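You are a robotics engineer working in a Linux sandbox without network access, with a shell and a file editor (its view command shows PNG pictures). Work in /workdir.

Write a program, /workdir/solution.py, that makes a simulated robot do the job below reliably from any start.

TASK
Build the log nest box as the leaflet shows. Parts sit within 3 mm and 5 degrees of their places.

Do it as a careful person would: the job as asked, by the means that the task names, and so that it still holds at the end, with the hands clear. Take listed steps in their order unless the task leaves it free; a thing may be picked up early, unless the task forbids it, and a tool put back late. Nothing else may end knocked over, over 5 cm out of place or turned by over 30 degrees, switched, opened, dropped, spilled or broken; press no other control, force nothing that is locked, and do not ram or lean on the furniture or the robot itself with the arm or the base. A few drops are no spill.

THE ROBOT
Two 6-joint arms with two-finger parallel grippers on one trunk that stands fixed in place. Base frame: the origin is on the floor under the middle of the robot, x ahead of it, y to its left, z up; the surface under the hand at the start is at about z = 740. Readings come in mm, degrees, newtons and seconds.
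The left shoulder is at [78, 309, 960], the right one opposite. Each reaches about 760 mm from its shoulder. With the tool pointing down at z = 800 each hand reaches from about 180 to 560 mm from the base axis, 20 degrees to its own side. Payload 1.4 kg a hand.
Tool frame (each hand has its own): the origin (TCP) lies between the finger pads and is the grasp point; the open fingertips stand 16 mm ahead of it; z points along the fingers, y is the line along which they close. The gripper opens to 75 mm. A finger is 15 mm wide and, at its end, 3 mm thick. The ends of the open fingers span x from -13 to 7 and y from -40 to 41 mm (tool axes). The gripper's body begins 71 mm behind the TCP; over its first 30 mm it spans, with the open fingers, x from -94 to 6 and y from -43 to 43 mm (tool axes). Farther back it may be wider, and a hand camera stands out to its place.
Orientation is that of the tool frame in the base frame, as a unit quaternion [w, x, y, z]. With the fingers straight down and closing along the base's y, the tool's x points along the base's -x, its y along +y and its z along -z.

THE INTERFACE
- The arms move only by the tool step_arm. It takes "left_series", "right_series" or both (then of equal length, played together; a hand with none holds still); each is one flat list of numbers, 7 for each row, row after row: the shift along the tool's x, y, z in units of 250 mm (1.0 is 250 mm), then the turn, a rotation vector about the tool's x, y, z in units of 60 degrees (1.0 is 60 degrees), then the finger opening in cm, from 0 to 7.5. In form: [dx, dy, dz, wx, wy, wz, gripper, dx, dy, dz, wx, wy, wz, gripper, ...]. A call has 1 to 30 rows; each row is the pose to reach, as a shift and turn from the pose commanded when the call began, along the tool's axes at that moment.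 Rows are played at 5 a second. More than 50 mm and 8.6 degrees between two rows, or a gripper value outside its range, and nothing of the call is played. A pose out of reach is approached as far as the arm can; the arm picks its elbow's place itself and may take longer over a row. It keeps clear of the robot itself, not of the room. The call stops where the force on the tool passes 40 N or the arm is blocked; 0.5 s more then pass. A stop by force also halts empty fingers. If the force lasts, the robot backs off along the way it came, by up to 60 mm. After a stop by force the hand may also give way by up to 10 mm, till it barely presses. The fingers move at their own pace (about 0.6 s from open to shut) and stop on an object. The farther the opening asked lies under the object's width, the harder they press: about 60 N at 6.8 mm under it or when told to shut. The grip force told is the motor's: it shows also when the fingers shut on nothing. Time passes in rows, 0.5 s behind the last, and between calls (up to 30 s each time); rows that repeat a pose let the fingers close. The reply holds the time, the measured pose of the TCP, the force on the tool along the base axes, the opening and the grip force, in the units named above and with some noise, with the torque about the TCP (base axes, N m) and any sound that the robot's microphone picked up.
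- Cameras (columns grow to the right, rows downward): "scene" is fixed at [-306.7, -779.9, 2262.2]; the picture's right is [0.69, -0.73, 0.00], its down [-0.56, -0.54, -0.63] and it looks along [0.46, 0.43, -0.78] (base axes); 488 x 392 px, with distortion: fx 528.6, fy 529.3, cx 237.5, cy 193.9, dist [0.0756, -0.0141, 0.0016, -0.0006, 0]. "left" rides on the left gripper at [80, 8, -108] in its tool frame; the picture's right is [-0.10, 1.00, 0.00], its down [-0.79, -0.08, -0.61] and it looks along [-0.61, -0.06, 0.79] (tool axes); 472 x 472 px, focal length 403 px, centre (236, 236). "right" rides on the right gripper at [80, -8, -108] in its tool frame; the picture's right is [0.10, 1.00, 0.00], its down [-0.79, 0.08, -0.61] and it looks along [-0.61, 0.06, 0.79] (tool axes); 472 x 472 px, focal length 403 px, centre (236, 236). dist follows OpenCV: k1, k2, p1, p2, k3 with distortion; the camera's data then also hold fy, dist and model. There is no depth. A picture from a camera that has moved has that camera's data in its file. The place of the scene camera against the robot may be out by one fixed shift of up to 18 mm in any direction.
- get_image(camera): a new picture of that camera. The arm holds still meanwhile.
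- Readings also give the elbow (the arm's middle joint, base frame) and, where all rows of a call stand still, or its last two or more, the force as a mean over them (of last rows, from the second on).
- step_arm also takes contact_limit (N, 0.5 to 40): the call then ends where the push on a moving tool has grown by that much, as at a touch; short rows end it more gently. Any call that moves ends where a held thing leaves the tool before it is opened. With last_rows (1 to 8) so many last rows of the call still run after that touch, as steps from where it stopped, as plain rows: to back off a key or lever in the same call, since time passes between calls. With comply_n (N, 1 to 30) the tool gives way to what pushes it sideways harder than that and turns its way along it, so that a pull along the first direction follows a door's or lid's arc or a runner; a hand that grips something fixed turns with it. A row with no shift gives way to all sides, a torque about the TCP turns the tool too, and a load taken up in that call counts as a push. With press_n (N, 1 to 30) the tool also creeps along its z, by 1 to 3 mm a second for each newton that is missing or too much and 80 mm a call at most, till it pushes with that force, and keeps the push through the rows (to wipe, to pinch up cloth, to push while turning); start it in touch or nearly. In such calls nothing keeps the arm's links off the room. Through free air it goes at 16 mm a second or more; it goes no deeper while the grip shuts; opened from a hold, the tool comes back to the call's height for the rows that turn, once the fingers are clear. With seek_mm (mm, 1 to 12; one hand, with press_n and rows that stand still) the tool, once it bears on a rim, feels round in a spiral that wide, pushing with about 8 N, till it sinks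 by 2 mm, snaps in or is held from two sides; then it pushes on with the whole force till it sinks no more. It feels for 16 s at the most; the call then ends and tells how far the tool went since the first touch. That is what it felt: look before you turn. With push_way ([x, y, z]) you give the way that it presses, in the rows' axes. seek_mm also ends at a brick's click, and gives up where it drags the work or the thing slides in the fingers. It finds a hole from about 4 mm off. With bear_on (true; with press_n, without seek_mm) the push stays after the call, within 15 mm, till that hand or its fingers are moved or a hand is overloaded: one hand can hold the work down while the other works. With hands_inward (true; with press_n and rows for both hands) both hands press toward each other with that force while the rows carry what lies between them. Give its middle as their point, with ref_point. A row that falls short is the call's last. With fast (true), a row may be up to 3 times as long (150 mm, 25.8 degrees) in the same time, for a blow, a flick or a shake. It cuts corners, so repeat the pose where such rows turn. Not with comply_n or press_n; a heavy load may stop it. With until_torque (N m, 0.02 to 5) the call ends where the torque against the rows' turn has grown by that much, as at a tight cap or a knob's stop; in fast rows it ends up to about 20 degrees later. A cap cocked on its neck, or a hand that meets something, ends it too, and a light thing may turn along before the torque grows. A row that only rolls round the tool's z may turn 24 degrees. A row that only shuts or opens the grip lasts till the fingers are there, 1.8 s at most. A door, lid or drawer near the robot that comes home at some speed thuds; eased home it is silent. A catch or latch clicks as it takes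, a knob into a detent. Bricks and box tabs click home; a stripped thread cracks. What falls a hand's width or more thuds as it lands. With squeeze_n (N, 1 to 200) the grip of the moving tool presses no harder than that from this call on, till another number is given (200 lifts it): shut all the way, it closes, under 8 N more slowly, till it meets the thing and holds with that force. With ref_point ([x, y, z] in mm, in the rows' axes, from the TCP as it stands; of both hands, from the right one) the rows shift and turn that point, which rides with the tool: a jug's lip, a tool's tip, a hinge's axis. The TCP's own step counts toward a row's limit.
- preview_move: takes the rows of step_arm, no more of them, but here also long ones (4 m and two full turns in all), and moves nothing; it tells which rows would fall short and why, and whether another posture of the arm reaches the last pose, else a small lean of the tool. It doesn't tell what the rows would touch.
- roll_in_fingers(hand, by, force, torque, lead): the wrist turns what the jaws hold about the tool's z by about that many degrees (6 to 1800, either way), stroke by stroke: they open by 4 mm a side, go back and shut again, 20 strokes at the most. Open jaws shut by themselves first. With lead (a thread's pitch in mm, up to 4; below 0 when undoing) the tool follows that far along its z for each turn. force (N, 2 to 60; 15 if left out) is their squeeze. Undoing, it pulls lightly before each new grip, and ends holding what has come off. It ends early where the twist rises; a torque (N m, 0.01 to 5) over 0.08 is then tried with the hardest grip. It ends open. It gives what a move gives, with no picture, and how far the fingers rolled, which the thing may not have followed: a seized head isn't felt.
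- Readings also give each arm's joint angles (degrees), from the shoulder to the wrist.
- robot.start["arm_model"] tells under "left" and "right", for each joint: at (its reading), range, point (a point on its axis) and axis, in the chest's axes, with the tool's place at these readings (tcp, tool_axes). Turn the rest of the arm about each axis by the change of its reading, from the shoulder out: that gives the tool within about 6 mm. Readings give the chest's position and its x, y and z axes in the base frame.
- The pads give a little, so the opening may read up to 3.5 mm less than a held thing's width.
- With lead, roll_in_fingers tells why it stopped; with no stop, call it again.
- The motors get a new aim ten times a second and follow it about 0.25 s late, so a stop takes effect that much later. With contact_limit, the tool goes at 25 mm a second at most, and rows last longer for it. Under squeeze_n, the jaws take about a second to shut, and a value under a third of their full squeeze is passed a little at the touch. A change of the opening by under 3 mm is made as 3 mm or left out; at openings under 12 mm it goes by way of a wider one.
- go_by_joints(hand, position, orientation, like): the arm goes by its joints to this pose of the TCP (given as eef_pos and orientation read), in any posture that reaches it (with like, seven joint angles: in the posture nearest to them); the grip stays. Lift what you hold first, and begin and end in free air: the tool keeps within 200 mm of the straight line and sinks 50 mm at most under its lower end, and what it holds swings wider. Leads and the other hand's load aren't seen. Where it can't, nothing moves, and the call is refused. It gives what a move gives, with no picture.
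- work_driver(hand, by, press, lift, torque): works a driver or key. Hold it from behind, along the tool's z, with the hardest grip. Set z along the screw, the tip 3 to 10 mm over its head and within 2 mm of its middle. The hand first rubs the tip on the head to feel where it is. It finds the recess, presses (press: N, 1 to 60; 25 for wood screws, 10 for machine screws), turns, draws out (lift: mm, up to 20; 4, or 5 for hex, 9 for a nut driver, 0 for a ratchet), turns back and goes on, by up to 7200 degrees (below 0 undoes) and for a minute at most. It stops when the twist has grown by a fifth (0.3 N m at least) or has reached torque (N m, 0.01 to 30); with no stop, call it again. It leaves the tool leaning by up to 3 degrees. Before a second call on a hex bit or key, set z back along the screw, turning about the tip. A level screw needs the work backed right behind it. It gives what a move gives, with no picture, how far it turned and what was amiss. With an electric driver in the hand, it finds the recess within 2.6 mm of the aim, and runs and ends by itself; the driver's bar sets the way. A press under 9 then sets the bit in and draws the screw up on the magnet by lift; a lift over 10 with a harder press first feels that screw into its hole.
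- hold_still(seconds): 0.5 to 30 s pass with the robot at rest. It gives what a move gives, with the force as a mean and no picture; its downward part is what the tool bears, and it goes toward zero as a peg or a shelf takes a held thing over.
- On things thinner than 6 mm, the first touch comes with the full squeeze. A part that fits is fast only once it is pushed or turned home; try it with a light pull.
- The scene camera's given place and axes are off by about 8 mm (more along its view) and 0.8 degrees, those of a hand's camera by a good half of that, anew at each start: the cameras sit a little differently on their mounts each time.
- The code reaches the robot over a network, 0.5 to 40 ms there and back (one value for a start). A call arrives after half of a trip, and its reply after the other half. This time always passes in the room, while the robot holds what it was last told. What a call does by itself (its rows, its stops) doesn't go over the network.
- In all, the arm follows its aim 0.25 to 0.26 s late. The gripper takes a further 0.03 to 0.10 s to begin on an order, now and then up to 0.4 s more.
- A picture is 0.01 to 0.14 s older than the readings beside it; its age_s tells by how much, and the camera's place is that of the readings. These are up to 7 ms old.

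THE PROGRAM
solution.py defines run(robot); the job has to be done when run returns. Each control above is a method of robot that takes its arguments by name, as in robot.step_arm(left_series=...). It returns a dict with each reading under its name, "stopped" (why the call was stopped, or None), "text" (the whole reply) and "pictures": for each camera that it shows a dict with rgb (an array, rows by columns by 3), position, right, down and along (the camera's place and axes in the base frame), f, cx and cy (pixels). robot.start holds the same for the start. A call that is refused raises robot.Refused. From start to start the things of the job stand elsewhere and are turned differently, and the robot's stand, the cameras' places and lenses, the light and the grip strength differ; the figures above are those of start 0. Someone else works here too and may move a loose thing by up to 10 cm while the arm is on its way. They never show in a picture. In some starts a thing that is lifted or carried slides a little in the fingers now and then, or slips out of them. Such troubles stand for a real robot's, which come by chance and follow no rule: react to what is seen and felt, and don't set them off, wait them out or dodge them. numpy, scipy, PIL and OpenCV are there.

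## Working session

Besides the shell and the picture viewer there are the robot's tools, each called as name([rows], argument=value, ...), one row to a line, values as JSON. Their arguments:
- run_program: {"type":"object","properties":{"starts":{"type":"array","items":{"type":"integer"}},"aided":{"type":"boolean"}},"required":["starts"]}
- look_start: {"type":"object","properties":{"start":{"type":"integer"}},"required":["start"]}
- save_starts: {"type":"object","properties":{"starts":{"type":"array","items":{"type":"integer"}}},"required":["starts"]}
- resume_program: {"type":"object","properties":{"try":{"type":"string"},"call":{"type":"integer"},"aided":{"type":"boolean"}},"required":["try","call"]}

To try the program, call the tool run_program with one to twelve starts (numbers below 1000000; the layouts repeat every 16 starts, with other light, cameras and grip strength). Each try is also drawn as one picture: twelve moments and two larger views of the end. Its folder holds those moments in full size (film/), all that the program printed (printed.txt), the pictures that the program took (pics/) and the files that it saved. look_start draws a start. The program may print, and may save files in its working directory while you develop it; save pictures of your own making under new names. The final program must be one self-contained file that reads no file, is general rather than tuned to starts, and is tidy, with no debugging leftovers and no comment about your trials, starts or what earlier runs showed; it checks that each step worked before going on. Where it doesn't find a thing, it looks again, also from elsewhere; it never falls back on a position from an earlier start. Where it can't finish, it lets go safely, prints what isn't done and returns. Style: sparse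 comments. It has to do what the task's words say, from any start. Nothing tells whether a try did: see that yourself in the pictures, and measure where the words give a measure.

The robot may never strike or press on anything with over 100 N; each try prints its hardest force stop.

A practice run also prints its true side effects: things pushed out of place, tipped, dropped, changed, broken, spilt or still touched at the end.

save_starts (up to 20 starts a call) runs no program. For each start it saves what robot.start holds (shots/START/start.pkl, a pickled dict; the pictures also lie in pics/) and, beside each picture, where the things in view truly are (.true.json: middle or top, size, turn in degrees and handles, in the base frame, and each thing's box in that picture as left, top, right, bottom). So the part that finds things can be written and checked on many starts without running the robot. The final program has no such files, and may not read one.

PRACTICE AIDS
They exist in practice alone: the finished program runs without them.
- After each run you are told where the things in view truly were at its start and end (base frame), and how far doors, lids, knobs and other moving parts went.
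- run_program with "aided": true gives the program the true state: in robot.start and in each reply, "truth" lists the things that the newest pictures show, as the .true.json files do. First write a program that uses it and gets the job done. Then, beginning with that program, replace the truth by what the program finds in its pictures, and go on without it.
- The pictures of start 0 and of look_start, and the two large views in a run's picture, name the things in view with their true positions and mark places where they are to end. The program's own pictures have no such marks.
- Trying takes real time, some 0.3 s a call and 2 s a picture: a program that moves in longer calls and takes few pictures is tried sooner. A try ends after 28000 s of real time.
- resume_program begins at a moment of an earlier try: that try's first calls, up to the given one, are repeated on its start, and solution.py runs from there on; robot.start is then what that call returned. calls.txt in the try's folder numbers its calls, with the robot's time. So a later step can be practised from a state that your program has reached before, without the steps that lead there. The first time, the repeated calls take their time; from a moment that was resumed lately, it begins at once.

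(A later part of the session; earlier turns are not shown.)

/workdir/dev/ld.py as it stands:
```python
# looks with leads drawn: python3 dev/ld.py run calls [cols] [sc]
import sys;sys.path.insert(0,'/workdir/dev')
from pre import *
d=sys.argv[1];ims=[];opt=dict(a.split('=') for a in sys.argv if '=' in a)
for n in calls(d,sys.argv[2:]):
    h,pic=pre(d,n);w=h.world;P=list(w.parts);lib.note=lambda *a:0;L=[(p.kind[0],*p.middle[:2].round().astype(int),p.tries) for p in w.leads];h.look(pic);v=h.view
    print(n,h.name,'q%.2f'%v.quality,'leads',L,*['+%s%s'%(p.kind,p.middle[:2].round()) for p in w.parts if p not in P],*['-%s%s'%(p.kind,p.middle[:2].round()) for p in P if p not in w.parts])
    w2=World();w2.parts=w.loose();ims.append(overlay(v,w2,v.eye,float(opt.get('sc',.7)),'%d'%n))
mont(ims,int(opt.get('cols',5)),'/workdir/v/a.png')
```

run_program(starts=[3,4,6,8,10,11,12,13,14,15], aided=true)

```text
start 3: the program ran to its end; ended at 159 s after 95 calls; force stops 0; side effects: none; picture: runs/015_start3/film.png
truly, at the start (base frame, mm): nest box floor middle [455.0, 78.0, 755.0], turned -90.0 degrees; long log middle [281.0, 296.0, 754.0], turned -76.0 degrees; long log middle [586.0, 275.0, 754.0], turned 89.0 degrees; short log middle [358.0, -67.0, 754.0], turned -16.0 degrees; short log middle [325.0, -304.0, 754.0], turned 5.0 degrees; long log middle [313.0, 609.0, 754.0], turned 69.0 degrees; long log middle [411.0, 332.0, 754.0], turned -111.0 degrees; short log middle [348.0, -157.0, 754.0], turned 8.0 degrees; short log middle [362.0, -218.0, 754.0], turned -2.0 degrees; long log middle [486.0, 279.0, 754.0], turned 95.0 degrees; long log middle [547.0, 307.0, 754.0], turned -93.0 degrees; short log middle [338.0, -260.0, 754.0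], turned 1.0 degrees; short log middle [453.0, -407.0, 754.0], turned 24.0 degrees; long log middle [632.0, 264.0, 754.0], turned -85.0 degrees; long log middle [314.0, 65.0, 754.0], turned 91.0 degrees; holed gable middle [453.0, 539.0, 772.0], turned 115.0 degrees
truly, at the end (base frame, mm): nest box floor middle [402.0, 58.0, 755.0], turned -90.0 degrees; long log middle [281.0, 296.0, 754.0], turned -76.0 degrees; long log middle [586.0, 275.0, 754.0], turned 89.0 degrees; short log middle [429.0, -342.0, 754.0], turned 14.0 degrees; short log middle [325.0, -304.0, 754.0], turned 5.0 degrees; long log middle [313.0, 609.0, 754.0], turned 69.0 degrees; long log middle [411.0, 332.0, 754.0], turned -111.0 degrees; short log middle [348.0, -157.0, 754.0], turned 8.0 degrees; short log middle [362.0, -218.0, 754.0], turned -2.0 degrees; long log middle [486.0, 279.0, 754.0], turned 95.0 degrees; long log middle [547.0, 307.0, 754.0], turned -93.0 degrees; short log middle [338.0, -260.0, 754.0], turned 1.0 degrees; short log middle [453.0, -407.0, 754.0], turned 24.0 degrees; long log middle [632.0, 264.0, 754.0], turned -85.0 degrees; long log middle [376.0, -497.0, 754.0], turned -31.0 degrees; holed gable middle [453.0, 539.0, 772.0], turned 115.0 degrees
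Stopped: a part could not be set down.
Not done: long log 1, long log 2, short log 1, short log 2, long log 3, long log 4, short log 3, short log 4, long log 5, long log 6, short log 5, short log 6, long log 7, long log 8, plain gable, holed gable, ridge log, roof.

start 4: the program ran to its end; ended at 847 s after 472 calls; force stops 0; side effects: none; picture: runs/015_start4/film.png
truly, at the start (base frame, mm): nest box floor middle [575.0, 44.0, 755.0], turned -93.0 degrees; long log middle [350.0, 242.0, 754.0], turned -87.0 degrees; long log middle [396.0, 267.0, 754.0], turned -93.0 degrees; short log middle [584.0, -78.0, 754.0], turned 176.0 degrees; short log middle [445.0, -151.0, 754.0], turned -6.0 degrees; long log middle [450.0, 241.0, 754.0], turned -91.0 degrees; long log middle [568.0, 241.0, 754.0], turned -84.0 degrees; short log middle [431.0, -196.0, 754.0], turned 0.0 degrees; short log middle [530.0, -439.0, 754.0], turned 4.0 degrees; long log middle [709.0, 71.0, 754.0], turned 90.0 degrees; long log middle [619.0, 262.0, 754.0], turned -92.0 degrees; short log middle [462.0, -245.0, 754.0], turned 2.0 degrees; short log middle [410.0, -337.0, 754.0], turned 35.0 degrees; long log middle [716.0, 275.0, 754.0], turned -50.0 degrees; long log middle [374.0, -27.0, 754.0], turned 76.0 degrees; holed gable middle [478.0, 498.0, 772.0], turned -35.0 degrees
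truly, at the end (base frame, mm): nest box floor middle [440.0, 46.0, 755.0], turned -89.0 degrees; long log middle [441.0, -5.0, 770.0], turned 1.0 degrees; long log middle [440.0, 98.0, 798.0], turned -179.0 degrees; short log middle [503.0, 47.0, 784.0], turned -89.0 degrees; short log middle [379.0, 45.0, 784.0], turned 91.0 degrees; long log middle [439.0, 99.0, 770.0], turned -179.0 degrees; long log middle [442.0, -6.0, 798.0], turned 1.0 degrees; short log middle [503.0, 47.0, 812.0], turned 91.0 degrees; short log middle [379.0, 44.0, 840.0], turned 92.0 degrees; long log middle [769.0, 63.0, 749.0], turned 80.0 degrees; long log middle [443.0, -6.0, 826.0], turned 1.0 degrees; short log middle [379.0, 44.0, 812.0], turned 91.0 degrees; short log middle [503.0, 47.0, 840.0], turned 92.0 degrees; long log middle [439.0, 98.0, 854.0], turned 1.0 degrees; long log middle [440.0, 97.0, 826.0], turned 1.0 degrees; holed gable middle [478.0, 498.0, 772.0], turned -35.0 degrees
Stopped: the long log 8 could not be seated.
Not done: long log 8, plain gable, holed gable, ridge log, roof.

start 6: the program ran to its end; ended at 743 s after 438 calls; force stops 0; side effects: none; picture: runs/015_start6/film.png
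truly, at the start (base frame, mm): nest box floor middle [471.0, -122.0, 755.0], turned -79.0 degrees; long log middle [218.0, 166.0, 754.0], turned -92.0 degrees; long log middle [266.0, 173.0, 754.0], turned -96.0 degrees; short log middle [292.0, -254.0, 754.0], turned 4.0 degrees; short log middle [341.0, -343.0, 754.0], turned -19.0 degrees; long log middle [321.0, 118.0, 754.0], turned -86.0 degrees; long log middle [370.0, 172.0, 754.0], turned -95.0 degrees; short log middle [279.0, -640.0, 754.0], turned 31.0 degrees; short log middle [312.0, -408.0, 754.0], turned -1.0 degrees; long log middle [451.0, 91.0, 754.0], turned -100.0 degrees; long log middle [522.0, 189.0, 754.0], turned -101.0 degrees; short log middle [259.0, -460.0, 754.0], turned -174.0 degrees; short log middle [269.0, -511.0, 754.0], turned -6.0 degrees; long log middle [584.0, 126.0, 754.0], turned -88.0 degrees; long log middle [230.0, -116.0, 754.0], turned -78.0 degrees; holed gable middle [269.0, 358.0, 772.0], turned -28.0 degrees
truly, at the end (base frame, mm): nest box floor middle [400.0, -45.0, 755.0], turned -89.0 degrees; long log middle [403.0, -97.0, 853.0], turned 1.0 degrees; long log middle [402.0, -97.0, 798.0], turned 1.0 degrees; short log middle [339.0, -46.0, 784.0], turned 91.0 degrees; short log middle [463.0, -44.0, 784.0], turned 91.0 degrees; long log middle [401.0, 6.0, 825.0], turned 1.0 degrees; long log middle [400.0, 7.0, 770.0], turned 1.0 degrees; short log middle [464.0, -44.0, 839.0], turned -89.0 degrees; short log middle [464.0, -45.0, 812.0], turned 91.0 degrees; long log middle [401.0, 7.0, 853.0], turned 1.0 degrees; long log middle [401.0, 7.0, 798.0], turned 1.0 degrees; short log middle [340.0, -47.0, 812.0], turned -89.0 degrees; short log middle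 [340.0, -46.0, 839.0], turned 91.0 degrees; long log middle [403.0, -98.0, 825.0], turned 1.0 degrees; long log middle [402.0, -97.0, 770.0], turned -179.0 degrees; holed gable middle [340.0, -46.0, 885.0], turned -89.0 degrees
The nest box is built.

start 8: the program ran to its end; ended at 898 s after 529 calls; force stops 0; side effects: none; picture: runs/015_start8/film.png
truly, at the start (base frame, mm): nest box floor middle [534.0, -110.0, 755.0], turned -95.0 degrees; long log middle [305.0, 127.0, 754.0], turned -85.0 degrees; long log middle [380.0, 125.0, 754.0], turned -91.0 degrees; short log middle [450.0, -235.0, 754.0], turned 6.0 degrees; short log middle [381.0, -296.0, 754.0], turned -1.0 degrees; long log middle [427.0, 132.0, 754.0], turned -93.0 degrees; long log middle [677.0, 219.0, 754.0], turned 86.0 degrees; short log middle [384.0, -353.0, 754.0], turned -1.0 degrees; short log middle [406.0, -401.0, 754.0], turned -8.0 degrees; long log middle [523.0, 306.0, 754.0], turned -78.0 degrees; long log middle [542.0, 90.0, 754.0], turned -106.0 degrees; short log middle [386.0, -495.0, 754.0], turned 1.0 degrees; short log middle [284.0, -440.0, 754.0], turned -89.0 degrees; long log middle [609.0, 159.0, 754.0], turned -94.0 degrees; long log middle [381.0, 14.0, 754.0], turned -1.0 degrees; holed gable middle [341.0, 303.0, 772.0], turned 61.0 degrees
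truly, at the end (base frame, mm): nest box floor middle [458.0, -66.0, 755.0], turned -91.0 degrees; long log middle [458.0, -117.0, 825.0], turned 179.0 degrees; long log middle [458.0, -118.0, 770.0], turned 179.0 degrees; short log middle [521.0, -67.0, 784.0], turned 89.0 degrees; short log middle [397.0, -65.0, 784.0], turned 89.0 degrees; long log middle [460.0, -14.0, 798.0], turned -1.0 degrees; long log middle [461.0, -13.0, 853.0], turned 178.0 degrees; short log middle [521.0, -66.0, 812.0], turned 89.0 degrees; short log middle [397.0, -65.0, 812.0], turned 89.0 degrees; long log middle [460.0, -14.0, 770.0], turned 179.0 degrees; long log middle [460.0, -13.0, 825.0], turned -1.0 degrees; short log middle [398.0, -64.0, 839.0], turned 89.0 degrees; short log middle [522.0, -67.0, 839.0], turned 89.0 degrees; long log middle [457.0, -118.0, 798.0], turned -1.0 degrees; holed gable middle [398.0, -63.0, 885.0], turned -92.0 degrees; plain gable middle [522.0, -67.0, 885.0], turned 88.0 degrees
The nest box is built.

start 10: the program ran to its end; ended at 718 s after 442 calls; force stops 0; side effects: none; picture: runs/015_start10/film.png
truly, at the start (base frame, mm): nest box floor middle [480.0, -50.0, 755.0], turned -90.0 degrees; long log middle [289.0, 194.0, 754.0], turned -90.0 degrees; long log middle [327.0, 170.0, 754.0], turned -92.0 degrees; short log middle [338.0, -169.0, 754.0], turned -85.0 degrees; short log middle [649.0, -19.0, 754.0], turned -79.0 degrees; long log middle [372.0, 142.0, 754.0], turned -95.0 degrees; long log middle [418.0, 165.0, 754.0], turned -89.0 degrees; short log middle [349.0, -305.0, 754.0], turned 0.0 degrees; short log middle [385.0, -352.0, 754.0], turned -2.0 degrees; long log middle [472.0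, 143.0, 754.0], turned -85.0 degrees; long log middle [547.0, 186.0, 754.0], turned -101.0 degrees; short log middle [381.0, -407.0, 754.0], turned -14.0 degrees; short log middle [364.0, -522.0, 754.0], turned 123.0 degrees; long log middle [597.0, 254.0, 754.0], turned -89.0 degrees; long log middle [276.0, -115.0, 754.0], turned -88.0 degrees; holed gable middle [463.0, 367.0, 772.0], turned 103.0 degrees
truly, at the end (base frame, mm): nest box floor middle [423.0, -58.0, 755.0], turned -89.0 degrees; long log middle [425.0, -110.0, 825.0], turned -180.0 degrees; short log middle [486.0, -57.0, 784.0], turned -89.0 degrees; short log middle [362.0, -58.0, 784.0], turned -89.0 degrees; long log middle [423.0, -6.0, 770.0], turned -179.0 degrees; long log middle [424.0, -5.0, 798.0], turned 0.0 degrees; short log middle [486.0, -57.0, 812.0], turned 90.0 degrees; short log middle [362.0, -58.0, 812.0], turned 90.0 degrees; long log middle [425.0, -109.0, 798.0], turned 1.0 degrees; long log middle [424.0, -6.0, 825.0], turned -180.0 degrees; short log middle [487.0, -58.0, 839.0], turned 90.0 degrees; short log middle [363.0, -59.0, 839.0], turned -90.0 degrees; long log middle [425.0, -6.0, 853.0], turned 0.0 degrees; long log middle [424.0, -110.0, 770.0], turned -179.0 degrees; holed gable middle [363.0, -58.0, 885.0], turned 90.0 degrees; plain gable middle [487.0, -57.0, 885.0], turned 91.0 degrees
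The nest box is built.

start 11: the program ran to its end; ended at 786 s after 461 calls; force stops 0; side effects: none; picture: runs/015_start11/film.png
truly, at the start (base frame, mm): nest box floor middle [543.0, 66.0, 755.0], turned -89.0 degrees; long log middle [358.0, 453.0, 754.0], turned 102.0 degrees; long log middle [339.0, 258.0, 754.0], turned 79.0 degrees; short log middle [396.0, -110.0, 754.0], turned -4.0 degrees; short log middle [391.0, -155.0, 754.0], turned -4.0 degrees; long log middle [434.0, 282.0, 754.0], turned -93.0 degrees; long log middle [490.0, 270.0, 754.0], turned -92.0 degrees; short log middle [388.0, -197.0, 754.0], turned 3.0 degrees; short log middle [377.0, -251.0, 754.0], turned -11.0 degrees; long log middle [579.0, 276.0, 754.0], turned -88.0 degrees; long log middle [694.0, 244.0, 754.0], turned 79.0 degrees; short log middle [525.0, -170.0, 754.0], turned -112.0 degrees; short log middle [413.0, -425.0, 754.0], turned -150.0 degrees; long log middle [627.0, 280.0, 754.0], turned -84.0 degrees; long log middle [316.0, 61.0, 754.0], turned -80.0 degrees; holed gable middle [546.0, 437.0, 772.0], turned -5.0 degrees
truly, at the end (base frame, mm): nest box floor middle [414.0, 47.0, 755.0], turned -88.0 degrees; long log middle [417.0, -5.0, 853.0], turned 2.0 degrees; long log middle [416.0, -4.0, 770.0], turned 2.0 degrees; short log middle [476.0, 50.0, 784.0], turned 92.0 degrees; short log middle [352.0, 46.0, 784.0], turned 92.0 degrees; long log middle [413.0, 100.0, 770.0], turned -178.0 degrees; long log middle [415.0, -4.0, 798.0], turned -178.0 degrees; short log middle [352.0, 46.0, 812.0], turned 92.0 degrees; short log middle [477.0, 50.0, 839.0], turned 92.0 degrees; long log middle [412.0, 100.0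, 798.0], turned 2.0 degrees; long log middle [413.0, 99.0, 853.0], turned -178.0 degrees; short log middle [476.0, 50.0, 812.0], turned -88.0 degrees; short log middle [353.0, 45.0, 839.0], turned -88.0 degrees; long log middle [413.0, 100.0, 825.0], turned 2.0 degrees; long log middle [416.0, -4.0, 825.0], turned 2.0 degrees; holed gable middle [354.0, 44.0, 885.0], turned -88.0 degrees
The nest box is built.

start 12: the program ran to its end; ended at 783 s after 462 calls; force stops 0; side effects: none; picture: runs/015_start12/film.png
truly, at the start (base frame, mm): nest box floor middle [656.0, -115.0, 755.0], turned 96.0 degrees; long log middle [327.0, 242.0, 754.0], turned 86.0 degrees; long log middle [384.0, 153.0, 754.0], turned -88.0 degrees; short log middle [405.0, -206.0, 754.0], turned 1.0 degrees; short log middle [397.0, -257.0, 754.0], turned -5.0 degrees; long log middle [433.0, 183.0, 754.0], turned -84.0 degrees; long log middle [488.0, 141.0, 754.0], turned -94.0 degrees; short log middle [409.0, -304.0, 754.0], turned -1.0 degrees; short log middle [493.0, -436.0, 754.0], turned 78.0 degrees; long log middle [569.0, 341.0, 754.0], turned 144.0 degrees; long log middle [594.0, 172.0, 754.0], turned -140.0 degrees; short log middle [364.0, -376.0, 754.0], turned -22.0 degrees; short log middle [364.0, -504.0, 754.0], turned 136.0 degrees; long log middle [491.0, -85.0, 754.0], turned 111.0 degrees; long log middle [332.0, -53.0, 754.0], turned -86.0 degrees; holed gable middle [409.0, 373.0, 772.0], turned 96.0 degrees
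truly, at the end (base frame, mm): nest box floor middle [429.0, -18.0, 755.0], turned 88.0 degrees; long log middle [428.0, -69.0, 798.0], turned 178.0 degrees; short log middle [492.0, -20.0, 784.0], turned 88.0 degrees; short log middle [368.0, -16.0, 784.0], turned 88.0 degrees; long log middle [432.0, 35.0, 798.0], turned -2.0 degrees; long log middle [427.0, -69.0, 770.0], turned -2.0 degrees; short log middle [492.0, -20.0, 812.0], turned 88.0 degrees; short log middle [493.0, -20.0, 839.0], turned -92.0 degrees; long log middle [429.0, -70.0, 825.0], turned 178.0 degrees; long log middle [431.0, 35.0, 770.0], turned 178.0 degrees; short log middle [368.0, -16.0, 812.0], turned 88.0 degrees; short log middle [369.0, -15.0, 839.0], turned -92.0 degrees; long log middle [432.0, 35.0, 853.0], turned 178.0 degrees; long log middle [432.0, 34.0, 825.0], turned -2.0 degrees; holed gable middle [369.0, -15.0, 885.0], turned -92.0 degrees; plain gable middle [493.0, -19.0, 885.0], turned -92.0 degrees
The nest box is built.

start 13: the program ran to its end; ended at 662 s after 393 calls; force stops 0; side effects: none; picture: runs/015_start13/film.png
truly, at the start (base frame, mm): nest box floor middle [492.0, 62.0, 755.0], turned -96.0 degrees; long log middle [336.0, 281.0, 754.0], turned -89.0 degrees; long log middle [383.0, 264.0, 754.0], turned -91.0 degrees; short log middle [414.0, -101.0, 754.0], turned -3.0 degrees; short log middle [409.0, -160.0, 754.0], turned 1.0 degrees; long log middle [435.0, 272.0, 754.0], turned -93.0 degrees; long log middle [479.0, 268.0, 754.0], turned -89.0 degrees; short log middle [410.0, -208.0, 754.0], turned 8.0 degrees; short log middle [417.0, -263.0, 754.0], turned 9.0 degrees; long log middle [524.0, 260.0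, 754.0], turned -93.0 degrees; long log middle [594.0, 271.0, 754.0], turned -99.0 degrees; short log middle [412.0, -316.0, 754.0], turned -3.0 degrees; short log middle [527.0, -401.0, 754.0], turned 13.0 degrees; long log middle [678.0, 232.0, 754.0], turned -110.0 degrees; long log middle [332.0, 22.0, 754.0], turned -95.0 degrees; holed gable middle [408.0, 465.0, 772.0], turned -67.0 degrees
truly, at the end (base frame, mm): nest box floor middle [428.0, 36.0, 755.0], turned -90.0 degrees; long log middle [429.0, -16.0, 825.0], turned 180.0 degrees; long log middle [428.0, -16.0, 770.0], turned 180.0 degrees; short log middle [366.0, 36.0, 784.0], turned 90.0 degrees; long log middle [428.0, 88.0, 770.0], turned 180.0 degrees; long log middle [429.0, -16.0, 798.0], turned -180.0 degrees; short log middle [491.0, 36.0, 812.0], turned 90.0 degrees; short log middle [367.0, 36.0, 812.0], turned 90.0 degrees; long log middle [429.0, 88.0, 798.0], turned -180.0 degrees; long log middle [429.0, 88.0, 825.0], turned 180.0 degrees; short log middle [491.0, 37.0, 839.0], turned 90.0 degrees; short log middle [367.0, 37.0, 839.0], turned 90.0 degrees; long log middle [428.0, 89.0, 853.0], turned 180.0 degrees; long log middle [428.0, -15.0, 853.0], turned 180.0 degrees; holed gable middle [366.0, 37.0, 885.0], turned 90.0 degrees; green roof middle [430.0, 37.0, 909.0], turned 90.0 degrees
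The nest box is built.

start 14: the program ran to its end; ended at 698 s after 426 calls; force stops 0; side effects: none; picture: runs/015_start14/film.png
truly, at the start (base frame, mm): nest box floor middle [430.0, 100.0, 755.0], turned -90.0 degrees; long log middle [301.0, 441.0, 754.0], turned -180.0 degrees; long log middle [242.0, 326.0, 754.0], turned -104.0 degrees; short log middle [403.0, -16.0, 754.0], turned -3.0 degrees; short log middle [277.0, -107.0, 754.0], turned -11.0 degrees; long log middle [299.0, 308.0, 754.0], turned -92.0 degrees; long log middle [375.0, 328.0, 754.0], turned -90.0 degrees; short log middle [316.0, -165.0, 754.0], turned 8.0 degrees; short log middle [275.0, -211.0, 754.0], turned -180.0 degrees; long log middle [433.0, 291.0, 754.0], turned 82.0 degrees; long log middle [373.0, 519.0, 754.0], turned 6.0 degrees; short log middle [332.0, -313.0, 754.0], turned 29.0 degrees; short log middle [306.0, -58.0, 754.0], turned 179.0 degrees; long log middle [527.0, 321.0, 754.0], turned -122.0 degrees; long log middle [209.0, 78.0, 754.0], turned -93.0 degrees; holed gable middle [221.0, 543.0, 772.0], turned 62.0 degrees
truly, at the end (base frame, mm): nest box floor middle [393.0, 67.0, 755.0], turned -89.0 degrees; long log middle [395.0, 16.0, 853.0], turned -179.0 degrees; long log middle [395.0, 16.0, 825.0], turned -179.0 degrees; short log middle [331.0, 66.0, 812.0], turned 91.0 degrees; short log middle [455.0, 68.0, 784.0], turned -89.0 degrees; long log middle [392.0, 118.0, 770.0], turned -179.0 degrees; long log middle [394.0, 15.0, 798.0], turned -179.0 degrees; short log middle [331.0, 65.0, 784.0], turned 91.0 degrees; short log middle [331.0, 67.0, 839.0], turned -89.0 degrees; long log middle [394.0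, 14.0, 770.0], turned 1.0 degrees; long log middle [392.0, 120.0, 825.0], turned 1.0 degrees; short log middle [455.0, 69.0, 812.0], turned 91.0 degrees; short log middle [455.0, 70.0, 839.0], turned -89.0 degrees; long log middle [391.0, 119.0, 798.0], turned -179.0 degrees; long log middle [392.0, 120.0, 853.0], turned 1.0 degrees; holed gable middle [331.0, 67.0, 885.0], turned -89.0 degrees
The nest box is built.

start 15: the program ran to its end; ended at 1478 s after 851 calls; force stops 0; side effects: nest long7 on the floor; picture: runs/015_start15/film.png
truly, at the start (base frame, mm): nest box floor middle [567.0, 91.0, 755.0], turned -84.0 degrees; long log middle [358.0, 354.0, 754.0], turned -96.0 degrees; long log middle [417.0, 294.0, 754.0], turned -81.0 degrees; short log middle [417.0, -55.0, 754.0], turned -6.0 degrees; short log middle [437.0, -116.0, 754.0], turned -8.0 degrees; long log middle [479.0, 328.0, 754.0], turned -85.0 degrees; long log middle [531.0, 299.0, 754.0], turned -97.0 degrees; short log middle [452.0, -211.0, 754.0], turned 4.0 degrees; short log middle [440.0, -405.0, 754.0], turned -148.0 degrees; long log middle [619.0, 333.0, 754.0], turned -78.0 degrees; long log middle [729.0, 118.0, 754.0], turned 87.0 degrees; short log middle [453.0, -260.0, 754.0], turned 6.0 degrees; short log middle [473.0, -319.0, 754.0], turned 9.0 degrees; long log middle [725.0, 328.0, 754.0], turned -85.0 degrees; long log middle [364.0, 67.0, 754.0], turned -84.0 degrees; holed gable middle [439.0, 500.0, 772.0], turned 162.0 degrees
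truly, at the end (base frame, mm): long log middle [401.0, 117.0, 798.0], turned -180.0 degrees; short log middle [463.0, 65.0, 784.0], turned 90.0 degrees; short log middle [463.0, 64.0, 812.0], turned 90.0 degrees; long log middle [400.0, 117.0, 770.0], turned -180.0 degrees; short log middle [464.0, 64.0, 840.0], turned 90.0 degrees; short log middle [340.0, 64.0, 840.0], turned -90.0 degrees; long log middle [402.0, 12.0, 826.0], turned 0.0 degrees; long log middle [402.0, 12.0, 854.0], turned -180.0 degrees; short log middle [339.0, 64.0, 812.0], turned 90.0 degrees; long log middle [401.0, 116.0, 826.0], turned -180.0 degrees; holed gable middle [439.0, 500.0, 772.0], turned 162.0 degrees; plain gable middle [633.0, 517.0, 772.0], turned 41.0 degrees; red ridge beam middle [433.0, 638.0, 749.0], turned 45.0 degrees; green roof middle [666.0, -127.0, 783.0], turned -75.0 degrees
Stopped: the long log 8 could not be seated.
Not done: long log 8, plain gable, holed gable, ridge log, roof.
```

```bash
cd /workdir && python3 dev/tr.py runs/015* && python3 dev/sm.py runs/015_start{3,4,15} | cut -c1-900
```

```text
015_start10 x  0.5  1.0  1.5  1.0  1.5  2.0  2.5  2.0  nan  nan | y  0.0  0.5  1.0  0.5  0.0 -0.5  0.0  0.5  nan  nan | z -1 -1 nan nan | max 3.1 yaw 1 tilt 0 16
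015_start11 x  0.5  0.0 -0.5  0.0  0.5  1.0  1.0  2.0  nan  nan | y  1.0  1.0  1.0  1.0  1.0  0.5  0.0 -0.8  nan  nan | z -1 -1 nan nan | max 2.4 yaw 0 tilt 0 15
015_start12 x  0.0  1.0  1.0  1.0  1.5  2.0  1.5  2.0  nan  nan | y  1.0  0.0  1.0  0.0  0.0  0.5  1.0  0.8  nan  nan | z -1 -1 nan nan | max 2.4 yaw 0 tilt 0 15
015_start13 x  0.0  0.5  1.0  1.0  1.0  1.0  0.0  0.0  nan  nan | y  0.0  0.0  0.0  0.0  0.0  1.0  1.0  1.0  nan  nan | z -1 -1 nan nan | max 1.7 yaw 0 tilt 0 15
015_start14 x  0.0  0.0 -0.5  0.0  0.5  0.0  0.5  0.0  nan  nan | y -1.0 -0.5  0.0  0.5  1.0  1.5  1.0  1.0  nan  nan | z -1 -1 nan nan | max 2.2 yaw 0 tilt 0 16
015_start15 x  0.5  1.0  1.0  1.0  1.5  2.0  2.0  nan  nan  nan | y  1.0  1.0  1.0  0.0  0.0  0.0  1.0  nan  nan  nan | z -4 nan nan nan | max 7.5 yaw 0 tilt 180 14
015_start3 x  nan  nan  nan  nan  nan  nan  nan  nan  nan  nan | y  nan  nan  nan  nan  nan  nan  nan  nan  nan  nan | z nan nan nan nan | max 0.0 yaw 0 tilt 0 0
015_start4 x  0.0  1.0  1.0  1.0  1.5  1.0  1.0  nan  nan  nan | y  1.0  0.0  0.0 -0.5 -0.5 -0.5 -0.5  nan  nan  nan | z -4 nan nan nan | max 7.4 yaw 1 tilt 0 14
015_start6 x  1.0  1.0  1.5  2.0  2.0  2.0  2.0  2.0  nan  nan | y  0.0  0.0  0.0 -1.0 -1.0  0.0  0.0  0.1  nan  nan | z -1 -1 nan nan | max 2.5 yaw 0 tilt 0 15
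015_start8 x  1.0  1.0  0.5  1.0  1.0  2.0  2.0  2.0  nan  nan | y  0.0  0.0  0.0  0.5  1.0  0.5  1.0  1.0  nan  nan | z -1 -1 nan nan | max 3.0 yaw 1 tilt 0 16
mean [[ 0.4  0.7  0.7  0.9  1.2  1.4  1.4  1.4  nan  nan]
 [ 0.3  0.2  0.4  0.1  0.2  0.3  0.5  0.5  nan  nan]
 [ 0.   0.   0.   0.  -0.8 -0.8 -1.6 -1.   nan  nan]]
runs/015_start3 s11 <44 site [385 60] 6 now 8 [445 85 755 ]> <44 relocate long [304 70 754 ] ('right', 0, 2)> <59 relocate short [350 -62 754 ] ('right', 0, 1)> <81 slid floor True [392 64 755 ] -88 goal [385 60] -90 0> <81 relocate ridge [669 21 748] ('right', 0, 7)> <89 pinch width 13.2 tilt 0 pitch 45> END t=447 cpu=29
runs/015_start4 s2 <24 site [445 40] 8 now 61 [581 38 755 ]> <24 relocate long [379 -31 754 ] ('right', 0, 2)> <37 relocate ridge [448 28 748] ('left', 0, 2)> <42 pinch width 12.9 tilt 0 pitch 15> <59 slid floor True [446 41 755 ] 89 goal [445 40] 90 0> 
  59:l1l ad aD   | 79:l2l aD  
  95:s1r aad aD   | 118:s2r aD   | 133:l3l aD   | 149:l4l aD   | 166:s3r aD   | 182:s4r aD   | 197:l5r aaaD  
  217:l6! <217 relocate long [628 254 754 ] ('left', 15, 9)>  | 231:l6l aaaD   | 250:s5r aD   | 266:s6r aD  
  281:l7! <281 relocate long [716 62 753] ('left', 40, 17)> <287 pinch width 0.0 tilt 40 pitch 21> 
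  290:l7! <290 relocate long [725 266 754] ('left', 22, 13)> 
  305:l7l aD  s1 <324 stand up long 90 [775 55 749 ] [38, 38] [None, None]> <324 relocate long [775 55 749 ] []> 
  324:l8! <324 relocate long [775 55 749 ] []> <324 relocate long [775 55 749 ] []> <324 relocate gable [628 464 772] ('left', 0, 2)> <338 stand up long 90 [775 54 749 ] [38, 38] [None, None]> <338 relocate long [775 54 749 ] []> 
  338:l8! <338 relocate long [775 54 749 ] []> <338 relocate long [775 54 749 ] []> <338 relocate gable [491 304 772] ('left', 0, 0)> <350 stand up long 90 [775 54 749 ] [38, 38] [None, None]> <350 relocate long [775 54 749 ] []> 
  350:l8! <350 relocate long [775 54 749 ] []> <350 relocate long [775 54 749 ] []> <350 relocate gable [473 305 772] ('left', 0, 0)> <362 stand up long 90 [774 55 749 ] [38, 38] [None, None]> <362 relocate long [774 55 749 ] []> 
  362:l8! <362 relocate long [774 55 749 ] []> <362 relocate long [774 55 749 ] []> <362 relocate gable [475 275 772] ('left', 0, 0)> <375 stand up long 90 [774 55 749 ] [38, 38] [None, None]> <375 relocate long [774 55 749 ] []> 
  375:l8! <375 relocate long [774 55 749 ] []> <375 relocate long [774 55 749 ] []> <375 relocate gable [475 274 772] ('left', 0, 0)> <387 stand up long 90 [774 55 749 ] [38, 38] [None, None]> <387 relocate long [774 55 749 ] []> 
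  387:l8! <387 relocate long [774 55 749 ] []> <387 relocate long [774 55 749 ] []> <387 relocate gable [463 305 772] ('left', 0, 0)> <399 stand up long 90 [774 55 749 ] [38, 38] [None, None]> <399 relocate long [774 55 749 ] []> 
  399:l8! <399 relocate long [774 55 749 ] []> <399 relocate long [774 55 749 ] []> <399 relocate gable [477 295 772] ('left', 0, 0)> <411 stand up long 90 [773 56 749 ] [38, 38] [None, None]> <411 relocate long [773 56 749 ] []> 
  411:l8! <411 relocate long [773 56 749 ] []> <411 relocate long [773 56 749 ] []> <411 relocate gable [474 293 772] ('left', 0, 0)> <423 stand up long 90 [773 56 749 ] [38, 38] [None, None]> <423 relocate long [773 56 749 ] []> 
  423:l8! <423 relocate long [773 56 749 ] []> <423 relocate long [773 56 749 ] []> <423 relocate gable [474 275 772] ('left', 0, 0)> <435 stand up long 90 [773 56 749 ] [38, 38] [None, None]> <435 relocate long [773 56 749 ] []> 
  435:l8! <435 relocate long [773 56 749 ] []> <435 relocate long [773 56 749 ] []> <435 relocate gable [463 284 772] ('left', 0, 0)> <447 stand up long 90 [773 56 749 ] [38, 38] [None, None]> <447 relocate long [773 56 749 ] []> 
  447:l8! <447 relocate long [773 56 749 ] []> <447 relocate long [773 56 749 ] []> <447 relocate gable [463 275 772] ('left', 0, 0)> <459 stand up long 90 [773 56 749 ] [38, 38] [None, None]> <459 relocate long [773 56 749 ] []> 
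  459:l8! <459 relocate long [773 56 749 ] []> <459 relocate long [773 56 749 ] []> <459 relocate gable [476 295 772] ('left', 0, 0)> END t=2749 cpu=183
runs/015_start15 s16 <54 site [385 60] 33 now 58 [558 88 755 ]> <54 relocate ridge [408 91 748] ('left', 0, 2)> <58 pinch width 12.9 tilt 0 pitch 15> s2 <80 slid floor True [390 63 755 ] -89 goal [385 60] -90 0> s2  | 86:l1l aD  
  102:l2l ad aD  
  123:s1r aD  s15 s5  | 185:s2r aD   | 201:l3l aD  
  217:l4l aD  s1 
  234:s3r aD  s1  | 252:s4r aD  
  267:l5! <267 relocate long [611 330 753] ('left', 8, 6)>  | 281:l5l aD  
  296:l6! <296 relocate long [717 324 754 ] ('left', 34, 15)> 
  309:l6l <314 STOP stopped in row 4 (left hand): the held thing left the tool; the comman> <314 SHORT e> <314 DROPPED long [453 304 799]> s10 <341 stand up long 90 [449 289 749 ] [38, 38] [0, None]> <347 pinch width 26.6 tilt 0 pitch 15> <349 hand over (([411 , -81, 888]), 40, ([-42, 0, 21]), 1)> <359 handed [-25 0 41] q 0 w 17>  | 366:l6r aD   | 381:s5r aD   | 398:s6r aD  
  416:l7! <416 relocate long [720 115 753] ('left', 34, 16)> 
  430:l7l aD  s15 s15 s15 s15 s15 s15 s15 s15 s15 s15 s15 s13 <845 locate 0 0 [-13 2 -8 -1 -0 1]> s2 END t=3838 cpu=173
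above 34 med [ 0.2  0.1 18.9  0.2  0.  19.1] sd [1.1 1.2 3.  1.1 1.2 2.6]
felt 27 med [ 0.4 -0.2  0.4  0.4 -0.2  0.3] sd [0.8 0.9 0.8 0.8 1.  0.8]
down 26 med [0.2 0.  0.2 0.2 0.1 0.4] sd [0.5 0.4 0.6 0.5 0.5 0.5]
released 26 med [0.1 0.  0.  0.1 0.1 0.1] sd [0.4 0.4 0.2 0.4 0.4 0.2]
in hand 50 med [-0.1  0.  -0.3  0.   0.  -0.1] sd [0.9 0.2 0.7 0.6 0.4 0.2]
at grasp 76 med [-0.1 -0.2  1.1  0.   0.1  0. ] sd [1.7 1.8 1.4 0.3 0.2 0.2]
```

```bash
cd /workdir && awk '$1<=86' runs/015_start15/notes.txt | cut -c1-110 | grep -v "follow\|at grasp" | head -44; python3 dev/ld.py runs/015_start15 1-80 cols=7 sc=0.45 | sed 's/np.int64//g;s/[(),]//g' | cut -c1-200
```

```text
19 checkpoint t=63 cpu=7 clock=22
19 checkpoint t=63 cpu=7 clock=22
19 search ['long', 'short', 'gable', 'roof'] 3 leads 180 cells
22 search ['long', 'short', 'gable', 'roof'] 1 leads 162 cells
24 search ['long', 'short', 'gable', 'roof'] 1 leads 111 cells
26 search ['long', 'short', 'roof'] 0 leads 121 cells
28 search ['long', 'short', 'roof'] 0 leads 107 cells
30 search ['long', 'short'] 0 leads 114 cells
32 search ['long', 'short'] 0 leads 79 cells
34 search ['long', 'short'] 1 leads 64 cells
37 search ['long', 'short'] 0 leads 62 cells
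40 search ['long', 'short'] 0 leads 53 cells
42 search ['long', 'short'] 0 leads 46 cells
45 search ['long', 'short'] 0 leads 18 cells
48 search ['long', 'short'] 0 leads 14 cells
48 search ['long', 'short'] 0 leads 475 cells
50 search ['long', 'short'] 0 leads 373 cells
52 search ['long', 'short'] 0 leads 307 cells
54 site [385.  60.] 33.62857142857143 now 58.29468358495362 [558.6  88.7 755. ]
54 relocate ridge [408.3  91.7 748.8] ('left', 0, 2.6)
56 approach ridge miss [-1.8 -1.2 -1.5  0.4 -0.4  0.2] seen 232 q 0.88 0.99
58 pinch width 12.9 tilt 0 pitch 15
60 in hand [-0.1 -0.1  0.7 -0.2 -0.2 -0.2] seen 248 q 0.85 w 12.9
67 set down ridge True [425.6 635.8 748.8] q 0.88 wish True
67 search ['long', 'short'] 1 leads 257 cells
69 search ['long', 'short'] 1 leads 235 cells
73 approach floor miss [-0.4 -0.2 -1.8  0.1  0.1  0. ] seen 371 q 0.77 0.86
76 pinch width 17.8 tilt 0 pitch 15
80 slid floor True [390.9  63.3 755. ] -89.8197321275852 goal [385.  60.] -90.0 0
80 search ['long', 'short'] 1 leads 217 cells
83 search ['long', 'short'] 0 leads 195 cells
86 checkpoint t=372 cpu=24 clock=143
86 --- long log 1 plans 4 ('left', array([408.4, 292.3, 754. ]), 0.6)
4 left q0.00 leads [] +floor[558.  77.] +long[417. 288.] +ridge[408.  87.] +long[721.  96.] +long[531. 287.]
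6 left q0.97 leads ['l' 354 64 0 'l' 362 350 0 'l' 481 318 0 's' 401 -61 0 'l' 621 316 0 's' 420 -119 0]
8 left q0.94 leads ['l' 362 350 0 'l' 481 318 0 'l' 621 316 0 'l' 357 60 0 's' 408 -63 0 's' 440 -271 0 's' 427 -125 0 's' 440 -221 0] +roof[ 656. -138.]
10 left q0.99 leads ['l' 362 350 0 'l' 357 60 0 's' 408 -63 0 's' 440 -271 0 's' 427 -125 0 's' 440 -221 0 'l' 473 320 0 'l' 613 323 0 'l' 719 317 0] +long[351. 348.] +gable[434. 494.] +long[472. 321.
13 right q0.93 leads ['l' 357 60 0 's' 408 -63 0 's' 440 -271 0 's' 427 -125 0 's' 440 -221 0 'l' 719 317 0 'g' 629 510 0 'l' 612 325 0] -roof[ 655. -137.]
15 right q0.93 leads ['l' 357 60 0 's' 408 -63 0 's' 440 -271 0 's' 427 -125 0 's' 440 -221 0 'l' 719 317 0 'g' 629 510 0 'l' 612 325 0]
17 right q1.00 leads ['l' 357 60 0 's' 408 -63 0 's' 440 -271 0 's' 427 -125 0 's' 440 -221 0 'l' 719 317 0 'g' 629 510 0 'l' 612 325 0]
19 right q0.00 leads ['l' 357 60 0 's' 440 -271 0 's' 427 -125 0 's' 440 -221 0 'l' 719 317 0 'g' 629 510 0 'l' 612 325 0 'l' 400 -55 0]
22 left q0.97 leads ['l' 357 60 0 's' 440 -271 0 's' 427 -125 0 's' 440 -221 0 'l' 719 317 0 'g' 629 510 0 'l' 612 325 0 'l' 400 -55 0] +long[612. 329.] +long[718. 323.]
24 left q0.99 leads ['l' 357 60 0 's' 440 -271 0 's' 427 -125 0 's' 440 -221 0 'l' 400 -55 0 'g' 628 513 np.float640.22822359396433475]
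26 left q0.98 leads ['l' 357 60 0 's' 440 -271 0 's' 427 -125 0 's' 440 -221 0 'l' 400 -55 0 'g' 626 514 np.float641.2282235939643347] +gable[627. 514.]
28 left q0.97 leads ['l' 357 60 0 's' 440 -271 0 's' 427 -125 0 's' 440 -221 0 'l' 400 -55 0]
30 left q0.95 leads ['l' 357 60 0 's' 440 -271 0 's' 427 -125 0 's' 440 -221 0 'l' 400 -55 0]
32 left q0.00 leads ['l' 357 60 0 's' 440 -271 0 's' 427 -125 0 's' 440 -221 0 'l' 400 -55 0 'l' 470 -55 0]
34 left q0.93 leads ['l' 357 60 0 's' 440 -271 0 's' 427 -125 0 's' 440 -221 0 'l' 400 -55 0 'l' 470 -55 0]
37 right q0.97 leads ['l' 357 60 0 's' 440 -271 0 's' 427 -125 0 's' 440 -221 0 'l' 400 -55 0 'l' 470 -55 0]
40 left q0.98 leads ['l' 357 60 0 's' 440 -271 0 's' 427 -125 0 's' 440 -221 0 'l' 400 -55 0 'g' 457 -63 np.float641.0]
42 left q0.00 leads ['l' 357 60 0 's' 440 -271 0 's' 427 -125 0 's' 440 -221 0 'l' 400 -55 0 'g' 457 -63 np.float641.0]
45 right q0.99 leads ['l' 357 60 0 's' 440 -271 0 's' 427 -125 0 's' 440 -221 0 'l' 400 -55 0 'g' 457 -63 np.float641.0 'l' 587 806 0]
48 left q0.94 leads ['l' 357 60 0 's' 440 -271 0 's' 427 -125 0 's' 440 -221 0 'l' 400 -55 0 'g' 457 -63 np.float641.0 'l' 587 806 0]
50 left q0.98 leads []
52 left q0.96 leads []
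54 left q0.96 leads []
56 left q0.99 leads []
60 left q0.94 leads ['s' 354 77 0]
63 left q0.98 leads ['s' 354 77 0]
67 left q1.00 leads ['s' 354 77 0]
69 left q0.98 leads ['s' 354 77 0]
71 left q0.98 leads ['l' 355 64 np.float641.0 's' 409 -57 0]
73 left q0.85 leads ['l' 355 64 np.float641.0 's' 409 -57 0]
80 left q0.81 leads ['l' 355 64 np.float641.0 's' 409 -57 0 's' 514 -278 0]
```

View /workdir/v/a.png

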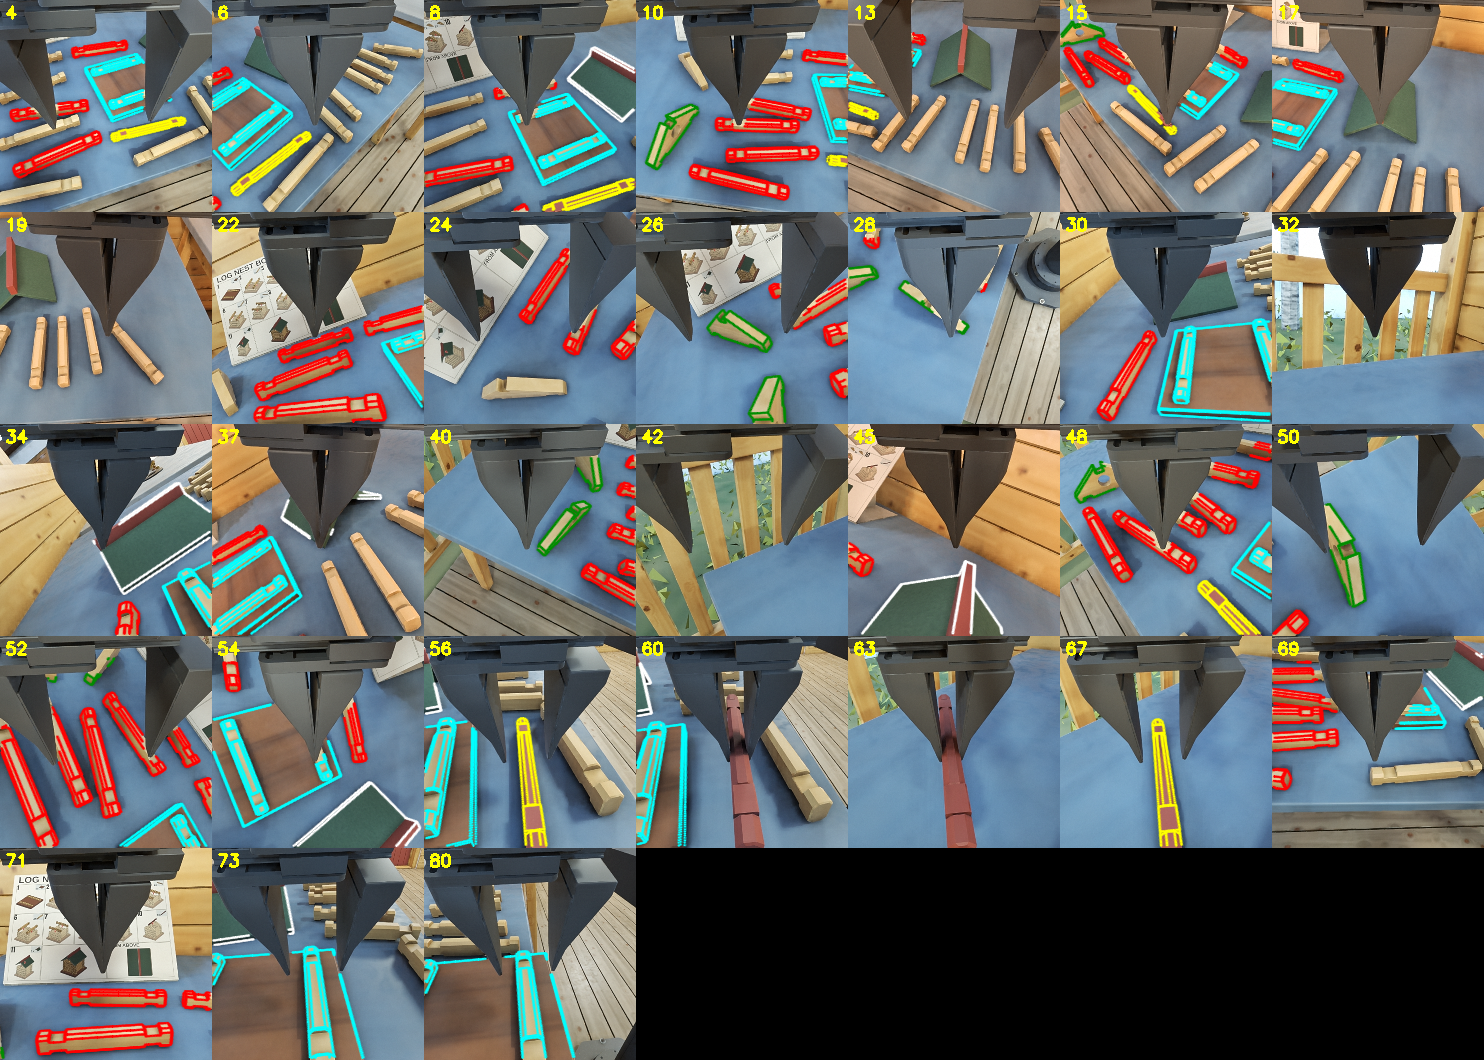

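```bash
cd /workdir && sed -n 1,175p src/b_view.py
```

```text
# ---------------------------------------------------------------- pictures

# Outline of a finger as the hand camera sees it: tool x, y outward from its pad, tool z.
FINGER = np.array([[-56.33, 2.57, -42.78], [-7.82, -0.19, 12.49], [6.19, 0.38, 16.25], [6.33, 2.81, 14.73],
                   [6.55, 7.45, -12.39], [6.76, 24.93, -54.9], [6.92, 24.74, -63.97]])
# How well a pixel's colour (columns) agrees with an expected colour (rows).
AGREEMENT = np.array([[1, 0, 0, 0, 0, 0.5], [0, 1, 0.6, 0.1, 0, 0.4], [0, 0.3, 1, 0.5, 0, 0.4],
                      [0, 0, 0.5, 1, 0, 0.3], [0, 0, 0, 0, 1, 0.4]], np.float32)
GAMMA = 2.2
CHROMA = np.array([[-0.28, 0.23], [0.1, -0.25], [0.2, -0.1], [0.55, 0], [-0.38, -0.06]])


def chroma_of(rgb):
    level = np.log(np.maximum(rgb, 0) + 4)
    return level[..., [0, 2]] - level[..., 1:2]


class Camera:
    """A hand camera: where it sits on the tool, and its colour cast."""

    def __init__(self, side):
        along, right = np.array([-0.6085, -0.059 * side, 0.7914]), np.array([-0.0965 * side, 0.9953, 0])
        along /= norm(along)
        right -= along * (along @ right)
        right /= norm(right)
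        self.side = side
        self.drawing = pose(np.array([right, np.cross(along, right), along]).T, (80, 7.7 * side, -107.7))
        self.mount = self.drawing
        self.cast_sum, self.cast_weight = np.zeros(2), 1e-3

    def colours(self, rgb):
        chroma = chroma_of(cv2.GaussianBlur(rgb, (0, 0), 0.8))
        offsets = chroma[::4, ::4].reshape(-1, 2) - CHROMA[BLUE]
        near = offsets[norm(offsets - self.cast_sum / self.cast_weight) < 0.14]
        if len(near) > 1500:
            self.cast_sum = self.cast_sum + np.median(near, 0) * len(near)
            self.cast_weight += len(near)
        u, v = np.moveaxis(chroma - self.cast_sum / self.cast_weight, 2, 0)
        hue, strength = np.arctan2(-v, u) / RAD, np.hypot(u, v)
        colour = np.full(u.shape, OTHER, np.uint8)
        colour[(v - u > 0.33) & (v > 0.08)] = BLUE
        colour[(hue > 45) & (hue < 115) & (strength > 0.08)] = WOOD
        colour[(hue > 0) & (hue <= 45) & (strength > 0.1)] = BROWN
        colour[(hue > -30) & (hue <= 16) & (strength > 0.32)] = RED
        colour[(u < -0.17) & (v < 0.07)] = GREEN
        return colour

    def finger_edges(self, view, opening, mount):
        lines = []
        for s in (-1, 1):
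            outline = (FINGER + [0, opening / 2, 0]) * [1, s, 1]
            lines += zip(outline, outline[1:], (22, 4, 1, 8, 16, 2))
        lines.append((*np.array([[10.22, self.side * (opening / 2 + y), -66.35] for y in (-30, 2)]), 12))
        uv, normal = [], []
        for a, b, n in lines:
            uv.append(view.pixels(apply(inv(mount), a + (b - a) * (np.arange(n)[:, None] + 0.5) / n)))
            d = np.diff(view.pixels(apply(inv(mount), np.array([a, b]))), axis=0)[0]
            normal += [np.array([d[1], -d[0]]) / norm(d)] * n
        return np.vstack(uv), np.array(normal)

    def calibrate(self, shots):
        """Find the true mount from the fingers' edges in some (view, opening) pairs."""
        spread, x = np.array([2.2, 2.2, 4.5, 0.46, 0.46, 0.46]), np.zeros(6)
        for stage, reach in enumerate((40, 40, 20, 6, 4, 3, 2)):
            rates, strengths = [], []
            for view, opening in shots:
                def edges(at):
                    return self.finger_edges(view, opening, self.drawing @ from_twist(at * spread))
                uv, normal = edges(x)
                rates.append(np.array([((edges(x + 0.1 * e)[0] - uv) * normal).sum(1) * 10 for e in np.eye(6)]).T)
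                level = np.log(view.profiles(uv, normal, reach + 1).clip(0) + 25)
                strengths.append(norm(level[:, 4:] - level[:, :-4]) * view.contains(uv)[:, None])
            rate, strength = np.vstack(rates), np.vstack(strengths)
            if stage < 3:
                strength, step = cv2.GaussianBlur(np.minimum(strength, 0.35), (17, 1), 4), np.zeros(6)
                for width in (1, 0.4, 0.15):
                    tries = np.vstack([step, step + RNG.normal(size=(3000, 6)) * width])
                    where = np.clip((tries @ rate.T + reach) * 2 + 0.5, 0, 4 * reach).astype(int)
                    score = strength[np.arange(len(rate)), where].sum(1) - 0.05 * ((tries + x) ** 2).sum(1)
                    step = tries[score.argmax()]
            else:
                miss, height = peaks(strength, strength[:, 1:-1].argmax(1) + 1)
                weight = np.clip(height / 0.3, 0, 1) * (height > 0.1) / (1 + (4 * miss / reach) ** 2) / (reach / 2) ** 2
                step = np.linalg.solve(rate.T @ (rate * weight[:, None]) + np.eye(6), rate.T @ (weight * miss) - x)
            x = x + step
        self.mount = self.drawing @ from_twist(x * spread)

    def hidden(self, view, opening):
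        """The pixels that the gripper covers."""
        outline = np.vstack([1.5 * FINGER[0] - 0.5 * FINGER[1], FINGER, [7, 25, -75]]) + [0, opening / 2, 0]
        rack = np.array([[10.2, opening / 2 + y, z] for y, z in ((-39, -66.3), (25, -66.3), (25, -90), (-39, -90))])
        body = np.array([[0, y, z] for y, z in ((-60, -68), (60, -68), (60, -100), (-60, -100))])
        mask = np.zeros(view.rgb.shape[:2], np.uint8)
        for corners in (outline, outline * [1, -1, 1], rack * [1, self.side, 1], body):
            cv2.fillPoly(mask, [view.pixels(apply(inv(self.mount), corners)).round().astype(np.int32)], 1)
        return grow(mask, 4)


def grow(mask, radius):
    return cv2.dilate(mask.astype(np.uint8), np.ones((2 * radius + 1,) * 2, np.uint8)) > 0


def opened(mask, rows, columns):
    return cv2.morphologyEx(mask.astype(np.uint8), cv2.MORPH_OPEN, np.ones((rows, columns), np.uint8))


def peaks(strength, index):
    """Offset from the middle, in pixels, and height of one peak in each row of half-pixel steps."""
    rows = np.arange(len(index))
    a, b, c = (strength[rows, index + k] for k in (-1, 0, 1))
    fraction = np.clip(0.5 * (a - c) / (a - 2 * b + c - 1e-9), -1, 1)
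    return (index + fraction - (strength.shape[1] - 1) / 2) / 2, b


class Edges:
    """Points on visible edges: their body, place on it, pixel, normal, and the colours on both sides."""

    def __init__(self, **fields):
        self.__dict__.update(fields)

    def __getitem__(self, which):
        return Edges(**{name: values[which] for name, values in vars(self).items()})

    def __len__(self):
        return len(self.body)


class View:
    """One picture. Bodies are given to it as (shape, pose in the camera's frame) pairs."""

    def __init__(self, picture, camera, opening):
        self.rgb = picture["rgb"].astype(np.float32)
        self.focal, self.middle = picture["f"], np.array([picture["cx"], picture["cy"]]) - 0.5
        self.last = np.array(self.rgb.shape[1::-1]) - 1
        self.colour = camera.colours(self.rgb)
        self.hidden = camera.hidden(self, opening)
        self.hidden[[0, -1]] = self.hidden[:, [0, -1]] = True
        self.maps, self.eye, self.quality = {}, None, 0.0

    def pixels(self, points):
        return points[..., :2] / np.maximum(points[..., 2:], 1) * self.focal + self.middle

    def rays(self, uv):
        return np.c_[(uv - self.middle) / self.focal, np.ones(len(uv))]

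    def contains(self, uv):
        return ((uv > 4) & (uv < self.last - 4)).all(-1)

    def lookup(self, image, uv):
        index = np.clip(uv + 0.5, 0, self.last).astype(int)
        return image[index[..., 1], index[..., 0]]

    def shows(self, uv):
        return self.contains(uv) & ~self.lookup(self.hidden, uv)

    def outline(self, bodies):
        mask = np.zeros(self.colour.shape, np.uint8)
        for shape, m in bodies:
            for _, corners, _ in shape.pieces:
                points = apply(m, corners)
                if points[:, 2].min() > 1:
                    cv2.fillConvexPoly(mask, cv2.convexHull(self.pixels(points).round().astype(np.int32)), 1)
        return mask > 0

    def cast(self, uv, bodies):
        """Depth, body, colour and surface normal that each pixel should show."""
        rays, n = self.rays(uv), len(uv)
        depth, owner, colour, normal = np.full(n, 1e5), np.full(n, -1), np.full(n, BLUE), np.zeros((n, 3))

        def within(corners, among):
            box_uv, u, v = self.pixels(corners), uv[among, 0], uv[among, 1]
            (u0, v0), (u1, v1) = box_uv.min(0), box_uv.max(0)
            return among[(u >= u0) & (u <= u1) & (v >= v0) & (v <= v1)]

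        for b, (shape, m) in enumerate(bodies):
```

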